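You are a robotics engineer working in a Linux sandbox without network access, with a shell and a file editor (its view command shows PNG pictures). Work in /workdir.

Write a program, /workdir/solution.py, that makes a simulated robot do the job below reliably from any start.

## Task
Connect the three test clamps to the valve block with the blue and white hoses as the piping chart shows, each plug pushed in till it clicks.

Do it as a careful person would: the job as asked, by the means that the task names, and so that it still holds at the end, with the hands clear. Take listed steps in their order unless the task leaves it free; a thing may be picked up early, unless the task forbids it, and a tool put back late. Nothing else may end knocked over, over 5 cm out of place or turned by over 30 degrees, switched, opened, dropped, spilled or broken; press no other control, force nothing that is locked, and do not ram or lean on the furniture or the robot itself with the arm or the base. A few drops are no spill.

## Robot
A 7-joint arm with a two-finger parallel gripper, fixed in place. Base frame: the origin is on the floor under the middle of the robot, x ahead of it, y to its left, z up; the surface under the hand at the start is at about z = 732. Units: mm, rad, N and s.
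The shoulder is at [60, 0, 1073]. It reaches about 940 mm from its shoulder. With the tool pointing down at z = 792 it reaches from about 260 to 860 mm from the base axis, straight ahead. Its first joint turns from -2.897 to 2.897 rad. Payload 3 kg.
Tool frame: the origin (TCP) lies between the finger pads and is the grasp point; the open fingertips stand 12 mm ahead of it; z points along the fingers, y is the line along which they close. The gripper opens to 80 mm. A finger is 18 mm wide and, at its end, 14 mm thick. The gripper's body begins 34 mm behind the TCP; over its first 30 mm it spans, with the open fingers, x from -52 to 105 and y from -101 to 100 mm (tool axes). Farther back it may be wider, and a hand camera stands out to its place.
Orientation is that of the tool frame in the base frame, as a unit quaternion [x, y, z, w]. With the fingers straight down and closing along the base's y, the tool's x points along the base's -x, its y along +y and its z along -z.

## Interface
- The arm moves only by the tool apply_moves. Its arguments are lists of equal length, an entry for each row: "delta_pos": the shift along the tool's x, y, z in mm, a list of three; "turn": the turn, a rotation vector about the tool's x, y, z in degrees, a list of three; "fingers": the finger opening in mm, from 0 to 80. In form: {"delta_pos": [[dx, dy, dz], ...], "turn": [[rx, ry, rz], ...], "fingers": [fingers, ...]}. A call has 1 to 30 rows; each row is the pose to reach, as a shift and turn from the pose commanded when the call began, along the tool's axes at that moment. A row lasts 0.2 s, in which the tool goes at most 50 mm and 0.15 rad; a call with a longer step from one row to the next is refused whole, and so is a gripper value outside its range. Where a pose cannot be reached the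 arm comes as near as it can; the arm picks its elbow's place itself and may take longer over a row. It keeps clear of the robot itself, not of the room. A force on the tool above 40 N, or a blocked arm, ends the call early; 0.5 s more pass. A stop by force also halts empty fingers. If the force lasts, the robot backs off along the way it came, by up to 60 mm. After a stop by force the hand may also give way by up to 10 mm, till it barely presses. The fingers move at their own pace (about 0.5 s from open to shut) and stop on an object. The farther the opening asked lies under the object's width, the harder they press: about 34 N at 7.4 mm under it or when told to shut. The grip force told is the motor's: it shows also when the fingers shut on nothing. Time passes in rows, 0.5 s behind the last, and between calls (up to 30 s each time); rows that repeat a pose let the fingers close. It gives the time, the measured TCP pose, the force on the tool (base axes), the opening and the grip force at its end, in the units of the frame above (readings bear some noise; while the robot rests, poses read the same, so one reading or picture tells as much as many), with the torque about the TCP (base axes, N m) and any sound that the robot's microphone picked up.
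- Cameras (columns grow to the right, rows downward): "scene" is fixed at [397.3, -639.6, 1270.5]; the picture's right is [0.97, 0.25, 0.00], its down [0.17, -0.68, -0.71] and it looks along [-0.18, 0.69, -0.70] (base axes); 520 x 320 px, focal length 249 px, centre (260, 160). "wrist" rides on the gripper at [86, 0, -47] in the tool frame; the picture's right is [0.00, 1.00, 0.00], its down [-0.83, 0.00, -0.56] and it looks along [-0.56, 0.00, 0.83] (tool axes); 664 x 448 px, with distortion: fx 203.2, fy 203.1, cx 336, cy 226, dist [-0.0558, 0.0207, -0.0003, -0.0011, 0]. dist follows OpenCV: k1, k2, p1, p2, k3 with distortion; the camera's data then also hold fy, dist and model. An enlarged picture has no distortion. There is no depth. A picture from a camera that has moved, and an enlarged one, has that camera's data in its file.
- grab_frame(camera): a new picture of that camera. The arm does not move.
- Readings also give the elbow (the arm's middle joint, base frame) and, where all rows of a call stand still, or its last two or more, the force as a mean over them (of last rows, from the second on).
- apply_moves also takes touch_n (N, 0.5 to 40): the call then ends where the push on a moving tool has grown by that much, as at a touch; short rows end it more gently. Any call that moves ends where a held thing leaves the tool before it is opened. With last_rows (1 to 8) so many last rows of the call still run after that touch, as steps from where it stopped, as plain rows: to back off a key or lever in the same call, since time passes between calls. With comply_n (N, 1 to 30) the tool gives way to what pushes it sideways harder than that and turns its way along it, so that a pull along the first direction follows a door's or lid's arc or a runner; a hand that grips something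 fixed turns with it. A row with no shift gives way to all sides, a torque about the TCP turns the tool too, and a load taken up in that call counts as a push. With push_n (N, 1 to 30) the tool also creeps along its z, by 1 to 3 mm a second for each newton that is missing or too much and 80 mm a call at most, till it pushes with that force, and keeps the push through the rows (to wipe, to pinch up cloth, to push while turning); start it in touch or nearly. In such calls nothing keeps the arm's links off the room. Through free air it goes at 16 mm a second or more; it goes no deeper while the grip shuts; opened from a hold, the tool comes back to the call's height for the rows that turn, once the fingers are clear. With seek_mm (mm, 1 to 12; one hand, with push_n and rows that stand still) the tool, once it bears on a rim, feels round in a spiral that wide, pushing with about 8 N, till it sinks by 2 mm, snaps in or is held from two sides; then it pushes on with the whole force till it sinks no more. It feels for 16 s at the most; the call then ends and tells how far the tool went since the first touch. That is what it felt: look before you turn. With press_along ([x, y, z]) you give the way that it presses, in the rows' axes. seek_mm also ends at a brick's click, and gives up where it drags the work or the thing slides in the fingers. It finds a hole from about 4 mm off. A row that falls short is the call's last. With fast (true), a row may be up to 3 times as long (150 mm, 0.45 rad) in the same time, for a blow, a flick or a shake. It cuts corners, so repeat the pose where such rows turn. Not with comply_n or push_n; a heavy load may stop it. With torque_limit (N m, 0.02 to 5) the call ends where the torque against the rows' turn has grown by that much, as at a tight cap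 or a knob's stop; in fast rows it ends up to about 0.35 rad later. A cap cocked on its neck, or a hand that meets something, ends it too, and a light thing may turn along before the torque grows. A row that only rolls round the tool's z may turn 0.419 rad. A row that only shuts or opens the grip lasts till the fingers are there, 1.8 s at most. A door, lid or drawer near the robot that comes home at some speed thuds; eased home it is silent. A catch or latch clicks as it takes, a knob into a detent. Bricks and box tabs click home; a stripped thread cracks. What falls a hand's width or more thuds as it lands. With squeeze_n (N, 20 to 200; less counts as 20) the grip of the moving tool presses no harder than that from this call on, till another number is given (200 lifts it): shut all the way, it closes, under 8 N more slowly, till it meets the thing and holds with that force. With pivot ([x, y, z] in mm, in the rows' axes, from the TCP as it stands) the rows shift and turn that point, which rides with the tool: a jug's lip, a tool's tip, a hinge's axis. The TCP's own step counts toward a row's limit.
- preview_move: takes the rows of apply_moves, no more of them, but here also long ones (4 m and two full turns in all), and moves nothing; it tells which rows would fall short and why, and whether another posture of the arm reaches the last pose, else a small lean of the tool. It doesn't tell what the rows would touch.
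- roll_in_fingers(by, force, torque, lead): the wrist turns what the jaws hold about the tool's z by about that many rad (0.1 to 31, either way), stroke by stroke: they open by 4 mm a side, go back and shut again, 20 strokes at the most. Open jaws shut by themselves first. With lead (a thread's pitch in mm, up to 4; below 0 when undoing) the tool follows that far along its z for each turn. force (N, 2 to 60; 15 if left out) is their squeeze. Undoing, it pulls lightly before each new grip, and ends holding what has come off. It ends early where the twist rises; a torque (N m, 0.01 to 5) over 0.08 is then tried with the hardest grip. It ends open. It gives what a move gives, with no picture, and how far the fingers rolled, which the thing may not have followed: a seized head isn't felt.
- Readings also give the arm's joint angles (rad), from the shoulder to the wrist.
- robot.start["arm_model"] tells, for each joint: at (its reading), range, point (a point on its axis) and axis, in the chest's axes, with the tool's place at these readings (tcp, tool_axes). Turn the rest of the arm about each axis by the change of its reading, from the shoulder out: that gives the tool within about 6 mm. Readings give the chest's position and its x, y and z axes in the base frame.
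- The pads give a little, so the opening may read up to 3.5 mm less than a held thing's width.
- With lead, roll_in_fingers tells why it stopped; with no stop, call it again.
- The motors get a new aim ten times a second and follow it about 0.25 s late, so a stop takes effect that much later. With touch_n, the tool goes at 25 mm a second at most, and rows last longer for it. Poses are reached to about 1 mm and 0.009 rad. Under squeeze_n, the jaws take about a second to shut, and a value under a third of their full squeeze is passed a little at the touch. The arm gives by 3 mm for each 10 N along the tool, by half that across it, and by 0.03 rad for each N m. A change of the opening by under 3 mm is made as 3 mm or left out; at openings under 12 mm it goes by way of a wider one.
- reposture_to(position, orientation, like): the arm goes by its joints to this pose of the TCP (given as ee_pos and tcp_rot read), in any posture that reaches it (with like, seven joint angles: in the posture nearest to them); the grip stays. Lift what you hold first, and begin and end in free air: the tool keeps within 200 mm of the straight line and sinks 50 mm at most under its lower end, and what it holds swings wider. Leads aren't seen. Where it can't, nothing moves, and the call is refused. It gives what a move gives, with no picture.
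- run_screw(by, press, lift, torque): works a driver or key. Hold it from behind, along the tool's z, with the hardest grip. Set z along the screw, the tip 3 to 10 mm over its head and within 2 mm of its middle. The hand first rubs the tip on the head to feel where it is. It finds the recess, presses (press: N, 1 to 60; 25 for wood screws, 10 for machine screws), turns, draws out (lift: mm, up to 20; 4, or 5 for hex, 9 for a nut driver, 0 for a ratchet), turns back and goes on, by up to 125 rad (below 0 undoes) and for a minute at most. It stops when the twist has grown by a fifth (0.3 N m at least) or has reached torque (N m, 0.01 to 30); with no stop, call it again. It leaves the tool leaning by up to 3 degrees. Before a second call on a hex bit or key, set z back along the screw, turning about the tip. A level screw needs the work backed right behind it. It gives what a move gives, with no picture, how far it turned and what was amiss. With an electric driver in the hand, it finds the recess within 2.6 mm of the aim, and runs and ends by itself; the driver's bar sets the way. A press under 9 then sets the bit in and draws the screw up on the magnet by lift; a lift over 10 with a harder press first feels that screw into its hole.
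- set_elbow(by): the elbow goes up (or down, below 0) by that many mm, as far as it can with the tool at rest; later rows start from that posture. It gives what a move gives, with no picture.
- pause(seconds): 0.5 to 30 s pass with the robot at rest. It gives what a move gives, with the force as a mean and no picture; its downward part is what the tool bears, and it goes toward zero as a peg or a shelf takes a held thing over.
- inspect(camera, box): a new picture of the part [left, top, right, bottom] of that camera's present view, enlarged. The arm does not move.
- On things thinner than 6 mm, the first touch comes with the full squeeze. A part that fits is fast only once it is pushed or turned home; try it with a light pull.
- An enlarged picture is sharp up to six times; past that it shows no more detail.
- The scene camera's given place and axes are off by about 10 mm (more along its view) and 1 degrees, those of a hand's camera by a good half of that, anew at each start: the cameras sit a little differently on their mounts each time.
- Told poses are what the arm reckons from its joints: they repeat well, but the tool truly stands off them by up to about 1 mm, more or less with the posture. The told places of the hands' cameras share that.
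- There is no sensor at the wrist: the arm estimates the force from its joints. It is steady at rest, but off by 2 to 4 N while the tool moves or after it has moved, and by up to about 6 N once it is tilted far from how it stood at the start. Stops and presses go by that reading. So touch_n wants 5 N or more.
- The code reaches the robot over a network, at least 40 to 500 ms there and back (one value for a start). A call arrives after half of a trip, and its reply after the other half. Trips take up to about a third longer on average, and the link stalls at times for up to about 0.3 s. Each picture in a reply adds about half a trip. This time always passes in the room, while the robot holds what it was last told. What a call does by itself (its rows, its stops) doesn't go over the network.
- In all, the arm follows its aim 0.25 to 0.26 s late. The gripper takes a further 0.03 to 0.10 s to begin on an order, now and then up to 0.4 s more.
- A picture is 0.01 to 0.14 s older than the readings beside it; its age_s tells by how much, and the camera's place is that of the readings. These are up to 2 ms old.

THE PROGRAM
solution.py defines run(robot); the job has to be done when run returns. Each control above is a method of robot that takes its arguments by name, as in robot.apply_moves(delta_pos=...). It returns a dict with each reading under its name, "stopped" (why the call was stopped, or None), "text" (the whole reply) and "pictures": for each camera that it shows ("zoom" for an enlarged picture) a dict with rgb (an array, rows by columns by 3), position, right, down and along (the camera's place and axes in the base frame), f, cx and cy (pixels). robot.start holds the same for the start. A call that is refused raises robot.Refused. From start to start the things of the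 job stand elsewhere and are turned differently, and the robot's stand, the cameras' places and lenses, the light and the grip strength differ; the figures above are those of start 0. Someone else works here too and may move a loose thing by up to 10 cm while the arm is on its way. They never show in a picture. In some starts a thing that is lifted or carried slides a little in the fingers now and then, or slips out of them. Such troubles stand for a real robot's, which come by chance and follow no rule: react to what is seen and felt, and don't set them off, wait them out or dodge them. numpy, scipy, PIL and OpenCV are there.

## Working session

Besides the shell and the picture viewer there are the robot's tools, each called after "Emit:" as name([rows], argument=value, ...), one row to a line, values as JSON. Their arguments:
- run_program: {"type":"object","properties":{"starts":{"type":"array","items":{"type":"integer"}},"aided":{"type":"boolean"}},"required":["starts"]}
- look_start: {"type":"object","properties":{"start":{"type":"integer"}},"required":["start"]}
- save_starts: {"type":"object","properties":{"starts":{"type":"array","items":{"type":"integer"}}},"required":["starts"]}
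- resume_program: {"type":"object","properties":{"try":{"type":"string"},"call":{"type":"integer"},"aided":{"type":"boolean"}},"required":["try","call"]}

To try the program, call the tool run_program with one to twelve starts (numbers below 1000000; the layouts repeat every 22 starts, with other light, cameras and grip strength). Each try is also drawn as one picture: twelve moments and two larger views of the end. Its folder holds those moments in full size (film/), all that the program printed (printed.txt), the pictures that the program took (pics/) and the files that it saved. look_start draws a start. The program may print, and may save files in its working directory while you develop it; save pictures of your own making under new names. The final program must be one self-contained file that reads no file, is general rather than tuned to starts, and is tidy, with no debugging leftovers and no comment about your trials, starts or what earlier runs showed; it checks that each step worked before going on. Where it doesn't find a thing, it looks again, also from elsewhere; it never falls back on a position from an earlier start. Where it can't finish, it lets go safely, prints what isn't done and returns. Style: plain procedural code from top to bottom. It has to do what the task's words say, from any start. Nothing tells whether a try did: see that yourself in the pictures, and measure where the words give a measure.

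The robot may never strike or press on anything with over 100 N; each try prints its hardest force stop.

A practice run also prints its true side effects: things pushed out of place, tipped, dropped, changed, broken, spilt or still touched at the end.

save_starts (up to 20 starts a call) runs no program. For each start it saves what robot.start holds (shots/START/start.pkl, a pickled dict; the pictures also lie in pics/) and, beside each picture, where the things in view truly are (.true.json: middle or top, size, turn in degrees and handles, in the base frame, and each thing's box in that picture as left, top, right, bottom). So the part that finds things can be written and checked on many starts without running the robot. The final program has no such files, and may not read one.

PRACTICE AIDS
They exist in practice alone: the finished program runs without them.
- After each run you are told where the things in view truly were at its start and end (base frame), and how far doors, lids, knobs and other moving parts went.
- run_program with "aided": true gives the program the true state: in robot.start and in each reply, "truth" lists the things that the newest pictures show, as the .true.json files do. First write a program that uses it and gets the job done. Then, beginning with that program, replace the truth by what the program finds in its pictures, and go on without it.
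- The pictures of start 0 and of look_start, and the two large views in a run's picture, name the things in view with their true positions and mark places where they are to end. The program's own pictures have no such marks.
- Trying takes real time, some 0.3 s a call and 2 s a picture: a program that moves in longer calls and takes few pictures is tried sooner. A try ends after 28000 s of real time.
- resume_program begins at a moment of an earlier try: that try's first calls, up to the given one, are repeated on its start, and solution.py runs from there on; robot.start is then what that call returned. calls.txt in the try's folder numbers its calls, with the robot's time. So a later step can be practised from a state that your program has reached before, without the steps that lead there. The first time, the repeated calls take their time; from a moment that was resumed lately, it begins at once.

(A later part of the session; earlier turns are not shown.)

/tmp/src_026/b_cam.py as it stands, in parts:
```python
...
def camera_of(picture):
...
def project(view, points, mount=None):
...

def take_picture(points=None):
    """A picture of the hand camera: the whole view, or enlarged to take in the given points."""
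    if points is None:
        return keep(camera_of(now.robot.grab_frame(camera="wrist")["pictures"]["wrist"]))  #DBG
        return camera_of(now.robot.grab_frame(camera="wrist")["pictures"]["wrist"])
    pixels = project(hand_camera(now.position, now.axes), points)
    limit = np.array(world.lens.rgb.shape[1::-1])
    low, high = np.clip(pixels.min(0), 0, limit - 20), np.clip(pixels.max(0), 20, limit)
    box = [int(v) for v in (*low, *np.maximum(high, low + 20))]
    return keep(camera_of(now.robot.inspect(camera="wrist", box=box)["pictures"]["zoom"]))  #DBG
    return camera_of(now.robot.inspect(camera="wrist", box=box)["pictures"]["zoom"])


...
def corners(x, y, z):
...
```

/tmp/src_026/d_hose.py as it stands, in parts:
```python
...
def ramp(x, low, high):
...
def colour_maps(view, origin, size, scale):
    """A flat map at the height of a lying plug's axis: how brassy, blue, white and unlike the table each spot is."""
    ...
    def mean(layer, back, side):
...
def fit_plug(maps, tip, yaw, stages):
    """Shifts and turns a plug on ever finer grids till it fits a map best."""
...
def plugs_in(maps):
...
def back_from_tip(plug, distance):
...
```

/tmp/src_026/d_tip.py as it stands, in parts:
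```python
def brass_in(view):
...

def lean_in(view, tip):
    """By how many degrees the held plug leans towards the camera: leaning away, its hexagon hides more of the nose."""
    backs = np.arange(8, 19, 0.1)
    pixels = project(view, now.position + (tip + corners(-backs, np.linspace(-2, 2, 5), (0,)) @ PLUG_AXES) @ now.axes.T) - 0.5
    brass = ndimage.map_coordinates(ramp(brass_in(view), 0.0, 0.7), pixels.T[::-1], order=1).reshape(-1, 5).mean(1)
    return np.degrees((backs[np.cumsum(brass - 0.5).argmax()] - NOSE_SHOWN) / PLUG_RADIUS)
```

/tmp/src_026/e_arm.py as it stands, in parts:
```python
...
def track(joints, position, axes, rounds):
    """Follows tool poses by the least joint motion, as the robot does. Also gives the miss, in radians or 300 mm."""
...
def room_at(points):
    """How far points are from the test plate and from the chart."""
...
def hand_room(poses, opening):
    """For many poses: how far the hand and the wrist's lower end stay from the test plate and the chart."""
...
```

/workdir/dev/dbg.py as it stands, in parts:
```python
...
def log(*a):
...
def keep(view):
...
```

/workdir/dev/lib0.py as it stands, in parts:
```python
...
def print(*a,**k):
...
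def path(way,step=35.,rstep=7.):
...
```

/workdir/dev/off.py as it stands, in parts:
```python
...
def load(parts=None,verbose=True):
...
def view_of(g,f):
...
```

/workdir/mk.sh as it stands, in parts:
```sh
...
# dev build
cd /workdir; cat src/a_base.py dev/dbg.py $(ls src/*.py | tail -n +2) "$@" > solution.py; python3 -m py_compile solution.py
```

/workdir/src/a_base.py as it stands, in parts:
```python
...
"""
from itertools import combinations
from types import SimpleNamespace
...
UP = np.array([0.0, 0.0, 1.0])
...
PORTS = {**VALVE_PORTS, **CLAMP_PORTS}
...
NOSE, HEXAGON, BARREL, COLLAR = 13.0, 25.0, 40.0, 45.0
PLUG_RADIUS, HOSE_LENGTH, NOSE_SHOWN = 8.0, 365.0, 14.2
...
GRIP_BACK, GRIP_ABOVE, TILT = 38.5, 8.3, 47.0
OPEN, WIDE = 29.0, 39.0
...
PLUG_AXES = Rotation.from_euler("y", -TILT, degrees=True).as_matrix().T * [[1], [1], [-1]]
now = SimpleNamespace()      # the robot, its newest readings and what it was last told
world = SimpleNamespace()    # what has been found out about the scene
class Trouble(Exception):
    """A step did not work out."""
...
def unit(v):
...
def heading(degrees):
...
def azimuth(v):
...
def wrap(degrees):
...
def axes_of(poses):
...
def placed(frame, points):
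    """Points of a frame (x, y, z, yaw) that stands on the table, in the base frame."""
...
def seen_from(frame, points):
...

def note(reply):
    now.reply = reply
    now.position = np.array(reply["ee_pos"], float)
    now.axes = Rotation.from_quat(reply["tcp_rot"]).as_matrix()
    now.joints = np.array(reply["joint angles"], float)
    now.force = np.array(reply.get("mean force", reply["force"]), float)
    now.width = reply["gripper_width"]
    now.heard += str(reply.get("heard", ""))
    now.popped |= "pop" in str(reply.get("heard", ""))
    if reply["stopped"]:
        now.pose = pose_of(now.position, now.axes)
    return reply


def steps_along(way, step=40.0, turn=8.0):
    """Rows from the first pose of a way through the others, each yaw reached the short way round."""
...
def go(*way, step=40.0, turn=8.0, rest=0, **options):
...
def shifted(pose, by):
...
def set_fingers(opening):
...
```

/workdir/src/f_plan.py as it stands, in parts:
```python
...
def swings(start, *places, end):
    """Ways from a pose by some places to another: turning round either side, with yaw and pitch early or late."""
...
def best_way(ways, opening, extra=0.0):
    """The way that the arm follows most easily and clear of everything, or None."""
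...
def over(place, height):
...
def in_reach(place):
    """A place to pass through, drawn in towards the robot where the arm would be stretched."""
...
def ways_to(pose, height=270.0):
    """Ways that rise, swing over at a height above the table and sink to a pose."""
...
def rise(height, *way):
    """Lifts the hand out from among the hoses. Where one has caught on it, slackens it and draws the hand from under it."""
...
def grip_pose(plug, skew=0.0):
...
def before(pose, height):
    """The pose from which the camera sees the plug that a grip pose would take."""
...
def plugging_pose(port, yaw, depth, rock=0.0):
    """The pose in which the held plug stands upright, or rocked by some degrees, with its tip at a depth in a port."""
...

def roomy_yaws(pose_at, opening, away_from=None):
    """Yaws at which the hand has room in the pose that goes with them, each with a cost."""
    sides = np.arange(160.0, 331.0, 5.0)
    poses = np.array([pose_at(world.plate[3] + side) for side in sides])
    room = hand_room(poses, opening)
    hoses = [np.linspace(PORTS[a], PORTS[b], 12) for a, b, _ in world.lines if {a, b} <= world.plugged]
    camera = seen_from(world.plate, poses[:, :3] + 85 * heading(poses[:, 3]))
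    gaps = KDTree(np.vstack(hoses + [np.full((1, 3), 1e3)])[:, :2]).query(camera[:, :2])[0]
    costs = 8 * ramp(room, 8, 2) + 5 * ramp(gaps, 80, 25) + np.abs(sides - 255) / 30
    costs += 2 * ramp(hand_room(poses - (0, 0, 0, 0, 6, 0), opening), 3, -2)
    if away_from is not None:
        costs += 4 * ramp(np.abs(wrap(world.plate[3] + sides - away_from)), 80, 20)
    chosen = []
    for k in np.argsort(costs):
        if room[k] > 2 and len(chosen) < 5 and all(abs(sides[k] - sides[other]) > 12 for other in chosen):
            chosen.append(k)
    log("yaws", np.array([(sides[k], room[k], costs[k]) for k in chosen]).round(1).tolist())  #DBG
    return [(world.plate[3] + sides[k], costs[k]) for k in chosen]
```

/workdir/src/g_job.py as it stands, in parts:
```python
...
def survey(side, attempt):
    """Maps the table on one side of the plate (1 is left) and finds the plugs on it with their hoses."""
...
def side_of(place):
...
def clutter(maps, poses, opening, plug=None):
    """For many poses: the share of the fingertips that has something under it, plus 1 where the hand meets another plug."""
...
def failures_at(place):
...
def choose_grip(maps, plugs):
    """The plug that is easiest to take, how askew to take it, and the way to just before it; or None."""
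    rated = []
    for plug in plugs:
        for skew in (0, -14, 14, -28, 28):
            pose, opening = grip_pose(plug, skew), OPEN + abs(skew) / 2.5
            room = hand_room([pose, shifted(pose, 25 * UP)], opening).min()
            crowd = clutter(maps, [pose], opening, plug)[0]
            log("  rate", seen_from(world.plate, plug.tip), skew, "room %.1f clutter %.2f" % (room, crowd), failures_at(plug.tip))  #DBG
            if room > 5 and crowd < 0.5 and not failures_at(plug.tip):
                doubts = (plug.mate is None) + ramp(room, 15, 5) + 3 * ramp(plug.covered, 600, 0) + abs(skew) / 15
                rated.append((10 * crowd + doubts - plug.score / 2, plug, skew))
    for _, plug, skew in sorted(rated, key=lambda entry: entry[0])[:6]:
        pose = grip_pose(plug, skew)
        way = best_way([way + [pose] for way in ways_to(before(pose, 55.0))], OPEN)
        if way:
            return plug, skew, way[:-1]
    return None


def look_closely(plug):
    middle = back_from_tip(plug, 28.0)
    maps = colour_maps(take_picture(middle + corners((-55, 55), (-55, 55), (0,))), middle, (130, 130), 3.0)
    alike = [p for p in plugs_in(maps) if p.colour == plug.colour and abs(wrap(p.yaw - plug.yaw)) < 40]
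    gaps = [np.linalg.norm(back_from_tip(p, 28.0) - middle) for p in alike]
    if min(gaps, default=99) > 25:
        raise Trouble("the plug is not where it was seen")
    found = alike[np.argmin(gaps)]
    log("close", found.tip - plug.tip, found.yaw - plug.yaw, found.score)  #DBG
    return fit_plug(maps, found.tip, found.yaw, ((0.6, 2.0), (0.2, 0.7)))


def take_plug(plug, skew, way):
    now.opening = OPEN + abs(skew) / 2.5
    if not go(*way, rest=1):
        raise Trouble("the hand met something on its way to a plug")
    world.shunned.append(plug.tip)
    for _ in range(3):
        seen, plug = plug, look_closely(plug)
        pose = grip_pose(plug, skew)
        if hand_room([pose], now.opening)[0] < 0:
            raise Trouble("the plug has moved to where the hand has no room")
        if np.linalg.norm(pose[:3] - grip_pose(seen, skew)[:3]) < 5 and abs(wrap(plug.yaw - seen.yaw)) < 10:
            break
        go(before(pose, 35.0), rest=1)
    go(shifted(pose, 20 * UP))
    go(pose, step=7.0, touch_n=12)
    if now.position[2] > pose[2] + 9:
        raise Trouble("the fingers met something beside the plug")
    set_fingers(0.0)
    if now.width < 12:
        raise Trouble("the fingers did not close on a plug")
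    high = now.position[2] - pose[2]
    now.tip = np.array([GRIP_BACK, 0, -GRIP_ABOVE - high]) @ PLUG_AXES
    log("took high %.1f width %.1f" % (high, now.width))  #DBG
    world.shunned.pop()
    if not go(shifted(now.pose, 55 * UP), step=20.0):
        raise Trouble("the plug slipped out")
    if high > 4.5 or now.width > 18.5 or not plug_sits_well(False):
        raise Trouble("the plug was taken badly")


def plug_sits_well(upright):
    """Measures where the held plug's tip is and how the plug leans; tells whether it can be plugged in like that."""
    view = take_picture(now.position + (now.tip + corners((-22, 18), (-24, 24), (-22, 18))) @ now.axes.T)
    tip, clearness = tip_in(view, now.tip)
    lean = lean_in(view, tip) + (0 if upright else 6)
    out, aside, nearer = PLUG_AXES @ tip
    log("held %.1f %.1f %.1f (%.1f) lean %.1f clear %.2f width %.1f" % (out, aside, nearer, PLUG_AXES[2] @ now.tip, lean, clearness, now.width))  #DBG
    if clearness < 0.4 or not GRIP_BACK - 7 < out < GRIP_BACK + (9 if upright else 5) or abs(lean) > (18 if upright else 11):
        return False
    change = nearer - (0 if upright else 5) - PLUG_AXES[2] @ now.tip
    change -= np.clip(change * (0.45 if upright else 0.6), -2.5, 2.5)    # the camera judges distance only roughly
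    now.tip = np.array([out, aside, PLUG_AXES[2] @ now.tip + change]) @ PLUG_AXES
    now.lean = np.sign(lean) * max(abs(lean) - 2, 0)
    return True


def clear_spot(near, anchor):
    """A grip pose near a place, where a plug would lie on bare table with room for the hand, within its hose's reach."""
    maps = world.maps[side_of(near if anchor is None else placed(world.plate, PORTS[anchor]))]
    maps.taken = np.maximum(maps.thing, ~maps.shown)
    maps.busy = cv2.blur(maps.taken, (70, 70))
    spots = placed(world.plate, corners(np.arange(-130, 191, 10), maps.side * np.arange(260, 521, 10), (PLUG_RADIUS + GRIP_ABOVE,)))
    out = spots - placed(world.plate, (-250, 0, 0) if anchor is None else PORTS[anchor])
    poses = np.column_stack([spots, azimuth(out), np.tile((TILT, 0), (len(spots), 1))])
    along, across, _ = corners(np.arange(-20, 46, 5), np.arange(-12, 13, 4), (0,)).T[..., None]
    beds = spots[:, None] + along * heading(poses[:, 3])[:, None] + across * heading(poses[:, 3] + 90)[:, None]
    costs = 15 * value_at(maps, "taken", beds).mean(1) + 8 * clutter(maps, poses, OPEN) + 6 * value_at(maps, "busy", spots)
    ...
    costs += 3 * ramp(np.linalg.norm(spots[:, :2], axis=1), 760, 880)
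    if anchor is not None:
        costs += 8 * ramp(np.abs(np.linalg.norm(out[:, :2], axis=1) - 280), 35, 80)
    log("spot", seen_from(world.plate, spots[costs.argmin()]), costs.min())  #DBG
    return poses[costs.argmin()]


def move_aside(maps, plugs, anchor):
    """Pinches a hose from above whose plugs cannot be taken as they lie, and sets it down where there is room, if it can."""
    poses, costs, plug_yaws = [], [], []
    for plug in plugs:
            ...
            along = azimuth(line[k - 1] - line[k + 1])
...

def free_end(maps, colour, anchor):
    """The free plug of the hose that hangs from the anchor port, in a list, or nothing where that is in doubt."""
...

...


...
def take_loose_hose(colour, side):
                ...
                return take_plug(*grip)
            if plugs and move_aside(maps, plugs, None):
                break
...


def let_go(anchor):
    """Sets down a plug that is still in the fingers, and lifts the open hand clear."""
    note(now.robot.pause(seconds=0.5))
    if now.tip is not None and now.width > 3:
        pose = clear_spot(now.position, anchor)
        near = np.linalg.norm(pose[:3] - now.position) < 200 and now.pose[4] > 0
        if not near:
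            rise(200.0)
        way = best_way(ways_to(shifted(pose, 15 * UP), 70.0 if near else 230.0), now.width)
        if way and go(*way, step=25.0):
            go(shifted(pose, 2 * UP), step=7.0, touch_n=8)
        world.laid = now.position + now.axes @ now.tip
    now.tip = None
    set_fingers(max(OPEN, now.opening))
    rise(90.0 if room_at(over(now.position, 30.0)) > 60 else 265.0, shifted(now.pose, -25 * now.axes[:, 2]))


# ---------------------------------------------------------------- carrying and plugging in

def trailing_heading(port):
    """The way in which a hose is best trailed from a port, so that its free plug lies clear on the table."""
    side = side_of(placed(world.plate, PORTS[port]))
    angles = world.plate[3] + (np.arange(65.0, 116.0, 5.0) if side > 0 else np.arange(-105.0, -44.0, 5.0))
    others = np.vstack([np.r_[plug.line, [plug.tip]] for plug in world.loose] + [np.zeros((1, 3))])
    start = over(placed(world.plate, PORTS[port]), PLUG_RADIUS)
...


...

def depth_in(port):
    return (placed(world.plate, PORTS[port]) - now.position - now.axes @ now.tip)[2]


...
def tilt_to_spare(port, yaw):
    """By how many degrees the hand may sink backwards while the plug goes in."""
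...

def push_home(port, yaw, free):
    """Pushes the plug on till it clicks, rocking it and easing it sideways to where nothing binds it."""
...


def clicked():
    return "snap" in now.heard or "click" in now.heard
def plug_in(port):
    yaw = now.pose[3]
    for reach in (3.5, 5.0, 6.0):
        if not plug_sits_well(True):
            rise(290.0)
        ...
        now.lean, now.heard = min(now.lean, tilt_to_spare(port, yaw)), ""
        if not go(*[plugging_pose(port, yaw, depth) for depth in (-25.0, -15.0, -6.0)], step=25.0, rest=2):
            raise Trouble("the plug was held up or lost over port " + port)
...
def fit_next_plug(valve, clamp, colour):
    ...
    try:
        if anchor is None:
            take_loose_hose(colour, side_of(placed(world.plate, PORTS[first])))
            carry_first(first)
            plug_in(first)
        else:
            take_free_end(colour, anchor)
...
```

```bash
cd /workdir && cp -r src /tmp/src_027 && python3 - <<'E'
def sub(f,a,b):
    s=open(f).read(); assert s.count(a)==1,(f,a,s.count(a)); open(f,'w').write(s.replace(a,b))
def between(f,a,b,new):
    s=open(f).read(); i=s.index(a); j=s.index(b,i) if b else len(s); open(f,'w').write(s[:i]+new+s[j:])
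G='src/g_job.py'; F='src/f_plan.py'
between('src/d_tip.py','def lean_in',None,'''def lean_in(view, tip):
    """By how many degrees the held plug leans towards the camera: leaning away, its hexagon hides more of the nose.

    Gives None where glare hides the end of the nose."""
    backs = np.arange(8, 19, 0.1)
    pixels = project(view, now.position + (tip + corners(-backs, np.linspace(-2, 2, 5), (0,)) @ PLUG_AXES) @ now.axes.T) - 0.5
    if (ndimage.map_coordinates(view.rgb[..., 2], pixels.T[::-1], order=1) > 235).mean() > 0.12:
        return None
    brass = ndimage.map_coordinates(ramp(brass_in(view), 0.0, 0.7), pixels.T[::-1], order=1).reshape(-1, 5).mean(1)
    return np.degrees((backs[np.cumsum(brass - 0.5).argmax()] - NOSE_SHOWN) / PLUG_RADIUS)
''')
sub(G,'''    lean = lean_in(view, tip) + (0 if upright else 6)
''','''    lean = lean_in(view, tip)
    lean = 0.0 if lean is None else lean + (0 if upright else 6)
''')
sub(G,'''not GRIP_BACK - 7 < out < GRIP_BACK + (9 if upright else 5) or abs(lean) > (18 if upright else 11):''','''not -7 < out - GRIP_BACK < (9 if upright else 5) or not -18 < lean < (16 if upright else 11):''')
# yaws
between(F,'def roomy_yaws',None,'''def roomy_yaws(pose_at, opening):
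    """Yaws at which the hand has room at a port, with its camera clear of finished hoses; each with a cost."""
    sides = np.arange(160.0, 331.0, 5.0)
    poses = np.array([pose_at(world.plate[3] + side) for side in sides])
    room = hand_room(poses, opening)
    hoses = [np.linspace(PORTS[a], PORTS[b], 12) for a, b, _ in world.lines if {a, b} <= world.plugged]
    camera = seen_from(world.plate, poses[:, :3] + 85 * heading(poses[:, 3]))
    gaps = KDTree(np.vstack(hoses + [np.full((1, 3), 1e3)])[:, :2]).query(camera[:, :2])[0]
    costs = 8 * ramp(room, 8, 2) + 5 * ramp(gaps, 80, 25) + np.abs(sides - 255) / 30
    costs += 2 * ramp(hand_room(poses - (0, 0, 0, 0, 6, 0), opening), 3, -2)
    chosen = []
    for k in np.argsort(costs):
        if room[k] > 2 and all(abs(sides[k] - sides[other]) > 12 for other in chosen):
            chosen.append(k)
    log("yaws", np.array([(sides[k], room[k], costs[k]) for k in chosen]).round(1).tolist())  #DBG
    return [(world.plate[3] + sides[k], costs[k]) for k in chosen]


def tethered_ways(anchor, end):
    """Ways for a held plug whose hose hangs from a port, with a cost for how far each winds the hose round the hand."""
    port = placed(world.plate, PORTS[anchor])
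    first, last = (port + min(170, np.linalg.norm(out)) * unit(out) for out in ((p[:3] - port) * (1, 1, 0) for p in (now.pose, end)))
    ways, costs = [], []
    for places in ([first, last], *([first, port + 75 * heading(world.plate[3] + side), last] for side in (0, 180))):
        for way in swings(now.pose, *(over(place, 250.0) for place in places), end=end):
            rows = steps_along([now.pose, *way], 20.0, 20.0)
            winding = np.unwrap(wrap(azimuth(port - rows[:, :3]) - rows[:, 3] - 180), period=360)
            ways.append(way)
            costs.append(20 * ramp(np.abs(winding).max(), 95, 260) + 4 * ramp(abs(winding[-1]), 100, 160))
    return ways, np.array(costs)
''')
between(G,'def trailing_heading','def depth_in','''def trailing_headings(port):
    """Ways in which a hose may be trailed from a port, each with a cost for how badly its free plug would then lie."""
    side = side_of(placed(world.plate, PORTS[port]))
    angles = world.plate[3] + (np.arange(65.0, 116.0, 5.0) if side > 0 else np.arange(-105.0, -44.0, 5.0))
    others = np.vstack([np.r_[plug.line, [plug.tip]] for plug in world.loose] + [np.zeros((1, 3))])
    start = over(placed(world.plate, PORTS[port]), PLUG_RADIUS)
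    costs = []
    for angle in angles:
        plugs = [SimpleNamespace(tip=start + reach * heading(angle), yaw=angle + side * bend) for reach in (275, 305) for bend in (0, 30)]
        gaps = [np.linalg.norm(others - back_from_tip(plug, GRIP_BACK), axis=1).min() for plug in plugs]
        rooms = hand_room([grip_pose(plug) for plug in plugs], OPEN)
        near_edge = ramp(seen_from(world.plate, plugs[-1].tip)[0], -100, -180)
        costs.append(np.mean(ramp(np.array(gaps), 55, 15) + 1.5 * ramp(rooms, 25, 0)) + near_edge + abs(angle - angles.mean()) / 150)
    return angles, 3 * np.array(costs)


def carry_first(port):
    """Lifts a hose by the held plug, lays its other end on the table and brings the plug high over a port."""
    trails, trail_costs = trailing_headings(port)
    ways, costs = [], []
    for yaw, cost in roomy_yaws(lambda yaw: plugging_pose(port, yaw, NOSE + 1), OPEN):
        goal = plugging_pose(port, yaw, NOSE)
        totals = cost + trail_costs + 4 * ramp(np.abs(wrap(yaw - trails)), 90, 20)
        laying = [np.r_[in_reach(over(goal[:3] + out * heading(trails[totals.argmin()]), height)), goal[3:]]
                  for out, height in ((280, 420), (280, 330), (130, 240), (0, 200))]
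        places = [in_reach(over(now.pose, 420.0))]
        if side_of(now.position) != side_of(laying[0][:3]):
            places.append(in_reach(placed(world.plate, (-30, 0, 590))))
        found = [way + laying[1:] + [goal] for way in swings(now.pose, *places, end=laying[0])]
        ways, costs = ways + found, costs + [totals.min()] * len(found)
    way = best_way(ways, now.width, np.array(costs))
    if not way:
        raise Trouble("there is no way to port " + port)
    world.laid = way[-4][:3]
    log("first", way[-1][3] - world.plate[3], "trail", azimuth(way[-4][:3] - way[-1][:3]) - world.plate[3])  #DBG
    if not (go(*way[:-4], step=35.0, rest=2) and go(*way[-4:-1], step=25.0)):
        raise Trouble("the plug was held up or lost on its way")


def carry_second(port, anchor):
    """Brings the held plug high over a port while its hose hangs from the anchor port."""
    ways, costs = [], []
    for yaw, cost in roomy_yaws(lambda yaw: plugging_pose(port, yaw, NOSE + 1), OPEN):
        goal = plugging_pose(port, yaw, NOSE)
        found, windings = tethered_ways(anchor, np.r_[over(goal, 235.0), goal[3:]])
        ways, costs = ways + [way + [goal] for way in found], np.r_[costs, cost + windings]
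    way = best_way(ways, now.width, costs)
    if not way:
        raise Trouble("there is no way to port " + port)
    log("second", way[-1][3] - world.plate[3], "extra %.1f" % costs[[w is way for w in ways].index(True)])  #DBG
    if not go(*way[:-1], step=30.0, touch_n=19):
        raise Trouble("the plug was held up or lost on its way")


''')
between(G,'def push_home','def clicked','''def way_down(port, yaw, back):
    """Poses that lower the held plug some way behind a port and then bring it forward, under hoses that arch over it."""
    hover = plugging_pose(port, yaw, -6.0)
    for above in (8, 20, 35, 50, 70):
        low = shifted(hover, back * heading(yaw) + above * UP)
        way = [np.r_[low[:2], max(now.pose[2], low[2]), low[3:]], low, hover]
        if hand_room(steps_along(way, 10.0), 15.0).min() > 1:
            break
    return way


def push_home(port, yaw, free):
    """Pushes the plug on till it clicks, rocking it and easing it sideways to where nothing binds it."""
    offset, aim = (now.position - plugging_pose(port, yaw, 0.0)[:3]) * (1, 1, 0), 15.5
    lowest = now.lean - tilt_to_spare(port, yaw)
    for rock in (0, 0, 4, 4, 7):
        for angle in (0, rock, max(-rock, lowest), 0) if rock else (0,):
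            if not go(shifted(plugging_pose(port, yaw, aim, angle), offset), step=4.0, turn=2.0, rest=2 * (angle == 0)):
                return
            if clicked():
                log("depth %.1f" % depth_in(port), (now.force - free).round(), "at rock", angle, now.heard)  #DBG
                go(shifted(plugging_pose(port, yaw, depth_in(port) + 5.0, angle), offset))
                return
        push = now.force - free
        log("depth %.1f" % depth_in(port), push.round(), "rock", rock, "torque", np.array(now.reply["ft_torque"]) @ heading(yaw + 90))  #DBG
        if depth_in(port) > 13.5:
            return
        offset[:2] += np.clip(push[:2] / 3.5, -2, 2)
        aim += np.clip((25 - push[2]) / 2.5, -1.5, 3.0)


''')
sub(G,"    for reach in (3.5, 5.0, 6.0):\n","    for back, reach in ((0.0, 3.5), (55.0, 5.0), (85.0, 6.0)):\n")
sub(G,"go(*[plugging_pose(port, yaw, depth) for depth in (-25.0, -15.0, -6.0)], step=25.0, rest=2):","go(*way_down(port, yaw, back), step=20.0, rest=2):")
# taking
sub(G,'''            if room > 5 and crowd < 0.5 and not failures_at(plug.tip):
                doubts = (plug.mate is None) + ramp(room, 15, 5) + 3 * ramp(plug.covered, 600, 0) + abs(skew) / 15
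''','''            if room > 5 and crowd < 0.5 and failures_at(plug.tip) < 2:
                doubts = (plug.mate is None) + ramp(room, 15, 5) + 3 * ramp(plug.covered, 600, 0) + abs(skew) / 15
                doubts += 2 * failures_at(plug.tip)
''')
between(G,'def look_closely','def plug_sits_well','''def look_closely(plug):
    """The plug as a picture from near by shows it, or None if it is not there."""
    middle = back_from_tip(plug, 28.0)
    maps = colour_maps(take_picture(middle + corners((-55, 55), (-55, 55), (0,))), middle, (130, 130), 3.0)
    alike = [p for p in plugs_in(maps) if p.colour == plug.colour and abs(wrap(p.yaw - plug.yaw)) < 40]
    gaps = [np.linalg.norm(back_from_tip(p, 28.0) - middle) for p in alike]
    if min(gaps, default=99) > 25:
        return None
    found = alike[np.argmin(gaps)]
    log("close", found.tip - plug.tip, found.yaw - plug.yaw, found.score)  #DBG
    return fit_plug(maps, found.tip, found.yaw, ((0.6, 2.0), (0.2, 0.7)))


def take_plug(plug, skew, way):
    """Takes a plug by its barrel. The hand may push its hose and so move it, hence the repeated looks."""
    now.opening = OPEN + abs(skew) / 2.5
    world.shunned.append(plug.tip)
    if not go(*way, rest=1):
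        raise Trouble("the hand met something on its way to a plug")
    for _ in range(3):
        seen, plug = plug, look_closely(plug)
        if plug is None or hand_room([grip_pose(plug, skew)], now.opening)[0] < 0:
            raise Trouble("the plug is not where it was seen")
        pose = grip_pose(plug, skew)
        if np.linalg.norm(pose[:3] - grip_pose(seen, skew)[:3]) < 5 and abs(wrap(plug.yaw - seen.yaw)) < 10:
            break
        go(before(pose, 35.0), rest=1)
    go(shifted(pose, 20 * UP))
    go(pose, step=7.0, touch_n=12)
    if now.position[2] > pose[2] + 9:
        raise Trouble("the fingers met something beside the plug")
    slide = (grip_pose(look_closely(plug) or plug, skew)[:3] - now.position) @ heading(plug.yaw)
    log("slide %.1f" % slide)  #DBG
    if 2 < abs(slide) < 15:
        go(shifted(now.pose, slide * heading(plug.yaw)), step=5.0, rest=1)
    set_fingers(0.0)
    if now.width < 12:
        raise Trouble("the fingers did not close on a plug")
    high = now.position[2] - pose[2]
    now.tip = np.array([GRIP_BACK, 0, -GRIP_ABOVE - high]) @ PLUG_AXES
    log("took high %.1f width %.1f" % (high, now.width))  #DBG
    if not go(shifted(now.pose, 55 * UP), step=20.0):
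        raise Trouble("the plug slipped out")
    if high > 4.5 or now.width > 18.5 or not plug_sits_well(False):
        raise Trouble("the plug was taken badly")


''')
sub(G,'''    out = spots - placed(world.plate, (-250, 0, 0) if anchor is None else PORTS[anchor])
''','''    out = spots if anchor is None else spots - placed(world.plate, PORTS[anchor])
''')
sub(G,'''    if anchor is not None:
        costs += 8 * ramp(np.abs(np.linalg.norm(out[:, :2], axis=1) - 280), 35, 80)
''','''    if anchor is None:
        costs += 3 * ramp(room_at(spots - 200 * heading(poses[:, 3])), 70, 0) + 3 * ramp(seen_from(world.plate, spots)[:, 0], 30, -60)
    else:
        costs += 8 * ramp(np.abs(np.linalg.norm(out[:, :2], axis=1) - 280), 35, 80)
''')
between(G,'def move_aside','def free_end','''def laying_out(pose, yaw):
    """Poses that lower a hanging hose to the table along a yaw, so that it lies open, and end just over a pose."""
    return [np.r_[in_reach(pose[:3] + height * UP - back * heading(yaw)), pose[3:]] for back, height in ((170, 360), (150, 220), (0, 20))]


def move_aside(maps, plugs, anchor, high):
    """Pinches a hose from above whose plugs cannot be taken as they lie, and sets it down where there is room, if it can."""
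    poses, costs, plug_yaws = [], [], []
    for plug in plugs:
        line = np.r_[back_from_tip(plug, np.array([27.0, 32.0, 37.0])), plug.line]
        for k in [1, *range(6, len(line) - 4 if anchor is None else 7, 3)]:
            along = azimuth(line[k - 1] - line[k + 1])
            skews, backwards = np.array([0, -20, 20, -40, 40] * 2), np.repeat((0, 1), 5)
            pinches = [np.r_[over(line[k], 16.0 if k == 1 else 11.0), yaw, 0, 0] for yaw in along + skews + 180 * backwards]
            costs += list(6 * clutter(maps, pinches, WIDE, plug) + (k > 1) + k / 20 + np.abs(skews) / 30
                          + 3 * failures_at(line[k]) + 2 * backwards * (anchor is not None))
            poses, plug_yaws = poses + pinches, plug_yaws + [along] * len(pinches)
    costs += 20 * ramp(hand_room(poses, WIDE), 5, 2)
    spot = clear_spot(placed(world.plate, (40, maps.side * 350, 0)), anchor)
    for k in np.argsort(costs)[:10]:
        pinch, lift = poses[k], (70 if anchor is None else 35) * UP
        goal = np.r_[spot[:2], pinch[2] + 4, pinch[3] + wrap(spot[3] - plug_yaws[k]), 0, 0]
        carry = [shifted(pinch, lift), shifted(goal, lift), shifted(goal, 20 * UP)]
        if high:
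            carry = [np.r_[in_reach(over(pinch, 360.0)), pinch[3:]], *laying_out(goal, spot[3])]
        way = best_way([way + [pinch, *carry] for way in ways_to(shifted(pinch, 25 * UP))], WIDE)
        if way:
            break
    else:
        return False
    log("aside", seen_from(world.plate, pinch[:3]), pinch[3] - world.plate[3], costs[k], "to", seen_from(world.plate, goal[:3]), high)  #DBG
    world.shunned.append(pinch[:3])
    now.opening = WIDE
    if not go(*way[:-len(carry) - 1], rest=1):
        raise Trouble("the hand met something on its way to a hose")
    if not go(pinch, step=7.0, touch_n=7) or now.position[2] < world.plate[2] + 13.5:
        go(np.r_[now.pose[:2], now.position[2] + 1.5, now.pose[3:]])
    set_fingers(0.0)
    if now.width < 2 or not go(*carry, step=25.0, rest=1, **({} if anchor is None else {"touch_n": 16})):
        raise Trouble("the hose could not be moved aside")
    go(goal, step=7.0, touch_n=7)
    world.laid = spot[:3] + GRIP_BACK * heading(spot[3])
    set_fingers(OPEN)
    return go(shifted(now.pose, 60 * UP))


def draw_out(anchor):
    """Shuts the fingers behind a plugged-in hose and lets it run through them, to lay its free plug on clear table."""
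    port = placed(world.plate, PORTS[anchor])
    spot = clear_spot(port, anchor)
    out, ways, costs = heading(spot[3]), [], []
    for yaw, cost in roomy_yaws(lambda yaw: np.r_[port + 36 * UP + 19 * heading(yaw + 180), yaw, -46, 0], WIDE):
        astride = np.r_[port + 36 * UP, yaw, -46, 0]
        approaches = ways_to(shifted(astride, -75 * axes_of(astride)[:, 2]))
        for swing, level in product(wrap(spot[3] + 180 - yaw) * np.array([1, 0.7]), (1, 3)):
            run = [np.r_[over(port + reach * out, height), yaw + share * swing, -46 * (1 - share) ** level, 0]
                   for reach, height, share in ((25, 160, 0), (110, 205, 0.3), (210, 190, 0.7), (315, 110, 1))]
            run.append(np.r_[over(spot[:3] - 35 * out, 22), run[-1][3:]])
            ways += [way + [astride, shifted(astride, 19 * heading(yaw + 180)), *run] for way in approaches]
            costs += [cost + abs(wrap(spot[3] + 180 - yaw - swing)) / 15] * len(approaches)
    way = best_way(ways, WIDE, np.array(costs))
    world.shunned.append(spot[:3] + GRIP_BACK * out)
    if not way:
        raise Trouble("there is no way to the hose in port " + anchor)
    log("drawout", way[-7][3] - world.plate[3])  #DBG
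    now.opening = WIDE
    if not (go(*way[:-7], rest=1) and go(*way[-7:-5], step=10.0, touch_n=12) and set_fingers(0.0)):
        raise Trouble("the hand was held up on its way to the hose in port " + anchor)
    take_picture()  #DBG
    if not go(*way[-5:], step=10.0, turn=4.0, touch_n=17) and now.position[2] > world.plate[2] + 50:
        raise Trouble("the hose in port " + anchor + " did not run freely")
    take_picture()  #DBG
    world.laid = world.shunned.pop()
    set_fingers(WIDE)
    rise(110.0)


''')
sub(G,"move_aside(maps, plugs, anchor):\n                continue","move_aside(maps, plugs, anchor, False):\n                continue")
sub(G,"move_aside(maps, plugs, None):","move_aside(maps, plugs, None, attempt > 0):")
between(G,'def let_go','# ----','''def let_go(anchor):
    """Sets down a plug that is still in the fingers, and lifts the open hand clear."""
    note(now.robot.pause(seconds=0.5))
    if now.tip is not None and now.width > 3:
        if now.pose[4] < 30 or now.pose[2] > world.plate[2] + 90:
            rise(200.0)
            pose = clear_spot(now.position, anchor)
            if anchor is None:
                down = laying_out(pose, pose[3])
                way, care = best_way([way + down[1:] for way in ways_to(down[0], 360.0)], now.width), {}
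            else:
                ways, windings = tethered_ways(anchor, shifted(pose, 40 * UP))
                way, care = best_way(ways, now.width, windings), {"touch_n": 19}
            if way:
                go(*way, step=25.0, **care)
        if now.pose[4] > 30 and room_at(over(now.position, 20.0)) > 20:
            go(np.r_[over(now.pose, PLUG_RADIUS + GRIP_ABOVE + 2), now.pose[3:]], step=7.0, touch_n=8)
        world.laid = now.position + now.axes @ now.tip
    now.tip = None
    set_fingers(max(OPEN, now.opening))
    rise(90.0 if room_at(over(now.position, 30.0)) > 60 else 265.0, shifted(now.pose, -25 * now.axes[:, 2]))


''')
sub('src/a_base.py','from itertools import combinations','from itertools import combinations, product')
sub('src/b_cam.py','''def take_picture(points=None):''','''def hand_picture(reply, name):
    hear(reply)
    return keep(camera_of(reply["pictures"][name]))  #DBG
    return camera_of(reply["pictures"][name])


def take_picture(points=None):''')
sub('src/b_cam.py','''        return keep(camera_of(now.robot.grab_frame(camera="wrist")["pictures"]["wrist"]))  #DBG
        return camera_of(now.robot.grab_frame(camera="wrist")["pictures"]["wrist"])
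''','''        return hand_picture(now.robot.grab_frame(camera="wrist"), "wrist")
''')
sub('src/b_cam.py','''    return keep(camera_of(now.robot.inspect(camera="wrist", box=box)["pictures"]["zoom"]))  #DBG
    return camera_of(now.robot.inspect(camera="wrist", box=box)["pictures"]["zoom"])
''','''    return hand_picture(now.robot.inspect(camera="wrist", box=box), "zoom")
''')
sub('src/a_base.py','''    now.heard += str(reply.get("heard", ""))
    now.popped |= "pop" in str(reply.get("heard", ""))
''','''    hear(reply)
''')
sub('src/a_base.py','''def note(reply):''','''def hear(reply):
    sounds = str(reply.get("heard") or "")
    if sounds: log("heard", sounds)  #DBG
    now.heard += sounds
    now.popped |= "pop" in sounds


def note(reply):''')
E
./mk.sh; cat > dev/fake.py <<'E'
import sys,time; sys.path.insert(0,'dev'); from off import *
g=load(); globals().update(g)
class Stop(Exception): pass
def fake_send(rows,**o):
    q=now.joints[None]
    for r in np.asarray(rows,float): q,_=track(q,r[:3],axes_of(r),4)
    now.joints=q[0]; now.pose=np.array(rows[-1],float); now.position=now.pose[:3].copy(); now.axes=axes_of(now.pose); return True
g['send']=fake_send
def state(run,n):
    v=view_of(g,f'runs/{run}/v{n:03d}.pkl'); now.tip,now.opening=pickle.load(open(f'runs/{run}/n{n:03d}.pkl','rb')); now.lean=0; now.width=14.4; now.heard=''
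    if not hasattr(world,'maps'): world.maps={}
    g['take_picture']=lambda *a:v; return v
def resurvey(run,n,side):
    state(run,n); l=g['look_down_from']; g['look_down_from']=lambda *a:None; m=survey(side,0); g['look_down_from']=l; return m
def timed(f,*a):
    t=time.time()
    try: f(*a)
    except Trouble as e: print('TROUBLE',e)
    print('   -- %s %.1f s'%(f.__name__,time.time()-t))
E
cat > dev/t17.py <<'E'
exec(open('dev/fake.py').read())
_l=g['log']; g['log']=lambda *a: None if a[0] in('yaws','  plug','  rate') else _l(*a)
resurvey('027_start8',76,-1); timed(draw_out,'Z IN')
state('027_start5',76); timed(carry_first,'Z OUT')
state('027_start5',29); timed(carry_first,'X OUT')
state('027_start5',65); timed(carry_first,'X IN')
state('027_start0',61); timed(carry_second,'2A','X OUT')
state('027_start0',76); timed(carry_second,'2B','X IN')
state('027_start0',18); timed(carry_second,'Y OUT','1A')
state('027_start0',85); timed(carry_second,'3A','Z OUT')
state('027_start5',39); timed(carry_second,'2A','X OUT')
state('027_start5',72); timed(carry_second,'2B','X IN')
resurvey('027_start5',47,1); timed(draw_out,'X IN')
resurvey('027_start5',22,1); timed(draw_out,'1B')
E
python3 dev/t17.py 2>&1 | cut -c1-170
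```

```text
spot [-130.  -380.    16.3] 0.5015507551584387
way 285 of 288 cost 23.8 step 0.65 margin 0.36 ends [-0.18  0.69 -0.43  2.14  0.67  0.45  0.11]
drawout 185.0
   -- draw_out 1.0 s
way 184 of 276 cost 12.3 step 0.26 margin 0.28 ends [ 0.25  0.23 -0.42  2.64  0.56  1.05 -3.03]
first 315.0 trail -95.0
   -- carry_first 0.6 s
way 120 of 192 cost 10.0 step 0.25 margin 0.24 ends [ 0.07  0.2   0.41  2.71  1.4   0.68 -2.75]
first 290.0 trail 90.0
   -- carry_first 0.6 s
way 100 of 216 cost 12.3 step 0.20 margin 0.18 ends [ 0.56  0.16 -0.21  2.75  1.35  0.81 -2.81]
first 290.0 trail 90.0
   -- carry_first 0.4 s
way 51 of 432 cost 5.0 step 0.30 margin 0.60 ends [-0.27  0.53  0.19  2.17  1.32  0.63 -2.43]
second 245.0 extra 0.3
   -- carry_second 0.7 s
way 63 of 504 cost 5.5 step 0.28 margin 0.53 ends [-0.02  0.55 -0.18  2.13  1.37  0.83 -2.47]
second 245.0 extra 0.3
   -- carry_second 0.7 s
way 52 of 720 cost 5.5 step 0.32 margin 0.26 ends [ 0.35  0.24 -0.37  2.64  2.11  0.64 -2.72]
second 220.0 extra 1.2
   -- carry_second 1.1 s
way 40 of 504 cost 3.0 step 0.29 margin 0.81 ends [-0.69  0.7   0.39  1.92  0.57  0.93 -2.35]
second 270.0 extra 0.5
   -- carry_second 1.0 s
way 203 of 432 cost 6.3 step 0.22 margin 0.30 ends [ 0.7   0.58 -0.63  2.2   0.91  1.28 -2.95]
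second 315.0 extra 2.0
   -- carry_second 0.8 s
way 203 of 432 cost 12.5 step 0.23 margin 0.23 ends [ 0.76  0.65 -0.79  2.19  0.93  1.37 -3.05]
second 315.0 extra 5.7
   -- carry_second 0.8 s
spot [ 70.  310.   16.3] 0.5203855878096549
no way miss 0.39641662387495663 []
TROUBLE there is no way to the hose in port X IN
   -- draw_out 0.6 s
spot [120.  320.   16.3] 0.5047450445521978
no way miss 0.0005552883427317277 [(2, 120, np.float64(1.57)), (2, 124, np.float64(1.57)), (2, 123, np.float64(1.57)), (2, 118, np.float64(1.57)), (2, 122, np.float64(1.5
TROUBLE there is no way to the hose in port 1B
   -- draw_out 1.5 s
```

```bash
cd /workdir; ls; wc -l src/*.py; cat mk.sh; cat src/a_base.py
```

```text
__pycache__
dev
mk.sh
pics
runs
shots
solution.py
src
start0
v
  152 src/a_base.py
   81 src/b_cam.py
   99 src/c_plate.py
   32 src/d_chart.py
  118 src/d_hose.py
   36 src/d_tip.py
   95 src/e_arm.py
  145 src/f_plan.py
  544 src/g_job.py
 1302 total
#!/bin/bash
# dev build
cd /workdir; cat src/a_base.py dev/dbg.py $(ls src/*.py | tail -n +2) "$@" > solution.py; python3 -m py_compile solution.py
"""Connects three test clamps to a valve block with six hoses, as the piping chart shows.

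Lengths are in mm. A pose is [x, y, z, yaw, pitch, roll] with angles in degrees: with pitch and roll zero the
fingers point down and the hand camera stands out towards the yaw; a positive pitch swings the fingers that way too.
"""
from itertools import combinations, product
from types import SimpleNamespace

import cv2
import numpy as np
from scipy import ndimage
from scipy.optimize import least_squares, linear_sum_assignment
from scipy.spatial import KDTree
from scipy.spatial.transform import Rotation

UP = np.array([0.0, 0.0, 1.0])
TABLE_GUESS = 725.0

# The test plate in its own frame: x from the clamps to the valve block, y to the left, z above the table.
VALVE_PORTS = {name: np.array([67.0, y, 53.0]) for name, y in
               zip(("1A", "1B", "2A", "2B", "3A", "3B"), (124, 76, 24, -24, -76, -124))}
CLAMP_PORTS = {name: np.array([-67.0, y, 64.0]) for name, y in
               zip(("X OUT", "X IN", "Y OUT", "Y IN", "Z OUT", "Z IN"), (142, 94, 24, -24, -94, -142))}
PORTS = {**VALVE_PORTS, **CLAMP_PORTS}
CLAMP_LABEL, CLAMP_PITCH = (-110.0, 0.0, 51.0), 118.0

# The chart is an A3 sheet that leans back. Places on it are (up the sheet, to the left of its middle).
CHART_SIZE, CHART_SLOPE = (300.0, 420.0), np.radians(60)
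CHART_LABEL, CHART_PITCH = (32.3, 59.4), 97.2
CHART_VALVE_Y, CHART_CLAMP_Y = (162, 122.5, 79.6, 40, -3.2, -42.7), (176.3, 137, 79.4, 40, -18, -57.3)
CHART_LINE = (209.6, 185.0, 113.0, 89.0)    # a line's dot at the valve, its two bends and its dot at the clamp

# A plug, measured back from its tip: the brass nose, the hexagon, the round barrel and the collar end here.
NOSE, HEXAGON, BARREL, COLLAR = 13.0, 25.0, 40.0, 45.0
PLUG_RADIUS, HOSE_LENGTH, NOSE_SHOWN = 8.0, 365.0, 14.2

# A lying plug is taken by its barrel with the hand pitched by TILT, so that a quarter turn sets it upright.
GRIP_BACK, GRIP_ABOVE, TILT = 38.5, 8.3, 47.0
OPEN, WIDE = 29.0, 39.0
# In the tool's axes: the way a held plug points, its side, and the way from it to the hand camera.
PLUG_AXES = Rotation.from_euler("y", -TILT, degrees=True).as_matrix().T * [[1], [1], [-1]]

now = SimpleNamespace()      # the robot, its newest readings and what it was last told
world = SimpleNamespace()    # what has been found out about the scene


class Trouble(Exception):
    """A step did not work out."""


# ---------------------------------------------------------------- geometry

def unit(v):
    v = np.asarray(v, float)
    return v / np.maximum(np.linalg.norm(v, axis=-1, keepdims=True), 1e-9)


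def heading(degrees):
    a = np.radians(degrees)
    return np.stack([np.cos(a), np.sin(a), np.zeros_like(a)], -1)


def azimuth(v):
    return np.degrees(np.arctan2(v[..., 1], v[..., 0]))


def wrap(degrees):
    return (degrees + 180.0) % 360.0 - 180.0


def axes_of(poses):
    angles = np.asarray(poses, float)[..., [3, 5, 4]] + [0, 180, 0]
    turns = Rotation.from_euler("ZXY", angles.reshape(-1, 3), degrees=True)
    return turns.as_matrix().reshape(angles.shape + (3,))


def pose_of(position, axes):
    yaw, roll, pitch = Rotation.from_matrix(axes @ np.diag([1.0, -1.0, -1.0])).as_euler("ZXY", degrees=True)
    return np.r_[position, yaw, -pitch, roll]


def placed(frame, points):
    """Points of a frame (x, y, z, yaw) that stands on the table, in the base frame."""
    return np.asarray(points, float) @ Rotation.from_euler("z", frame[3], degrees=True).as_matrix().T + frame[:3]


def seen_from(frame, points):
    return (np.asarray(points, float) - frame[:3]) @ Rotation.from_euler("z", frame[3], degrees=True).as_matrix()


# ---------------------------------------------------------------- talking to the robot

def hear(reply):
    sounds = str(reply.get("heard") or "")
    if sounds: log("heard", sounds)  #DBG
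    now.heard += sounds
    now.popped |= "pop" in sounds


def note(reply):
    now.reply = reply
    now.position = np.array(reply["ee_pos"], float)
    now.axes = Rotation.from_quat(reply["tcp_rot"]).as_matrix()
    now.joints = np.array(reply["joint angles"], float)
    now.force = np.array(reply.get("mean force", reply["force"]), float)
    now.width = reply["gripper_width"]
    hear(reply)
    if reply["stopped"]:
        now.pose = pose_of(now.position, now.axes)
    return reply


def steps_along(way, step=40.0, turn=8.0):
    """Rows from the first pose of a way through the others, each yaw reached the short way round."""
    rows = []
    for a, b in zip(way, way[1:]):
        change = np.asarray(b, float) - a
        change[3] = wrap(change[3])
        count = int(np.ceil(max(np.linalg.norm(change[:3]) / step, np.linalg.norm(change[3:]) / turn, 1)))
        rows += [a + change * k / count for k in range(1, count + 1)]
    return np.array(rows)


def send(rows, **options):
    """Runs rows of poses; tells whether they ran to their end."""
    rows = np.asarray(rows, float)
    for first in range(0, len(rows), 30):
        part = rows[first:first + 30]
        origin, axes = now.pose[:3], axes_of(now.pose)
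        now.pose = part[-1].copy()
        reply = note(now.robot.apply_moves(
            delta_pos=((part[:, :3] - origin) @ axes).tolist(),
            turn=Rotation.from_matrix(axes.T @ axes_of(part)).as_rotvec(degrees=True).tolist(),
            fingers=[now.opening] * len(part), **options))
        log("send", len(part), "t", reply["clock"], "to", part[-1], "err", now.position - part[-1, :3], "F", now.force, "w", now.width, "q", now.joints, reply["stopped"] or "", reply.get("heard", ""))  #DBG
        if reply["stopped"]:
            return False
    return True


def go(*way, step=40.0, turn=8.0, rest=0, **options):
    rows = steps_along([now.pose, *way], step, turn)
    return send(np.r_[rows, np.repeat(rows[-1:], rest, 0)], **options)


def shifted(pose, by):
    return np.r_[pose[:3] + by, pose[3:]]


def set_fingers(opening):
    now.opening = opening
    return send([now.pose] * 3)
```

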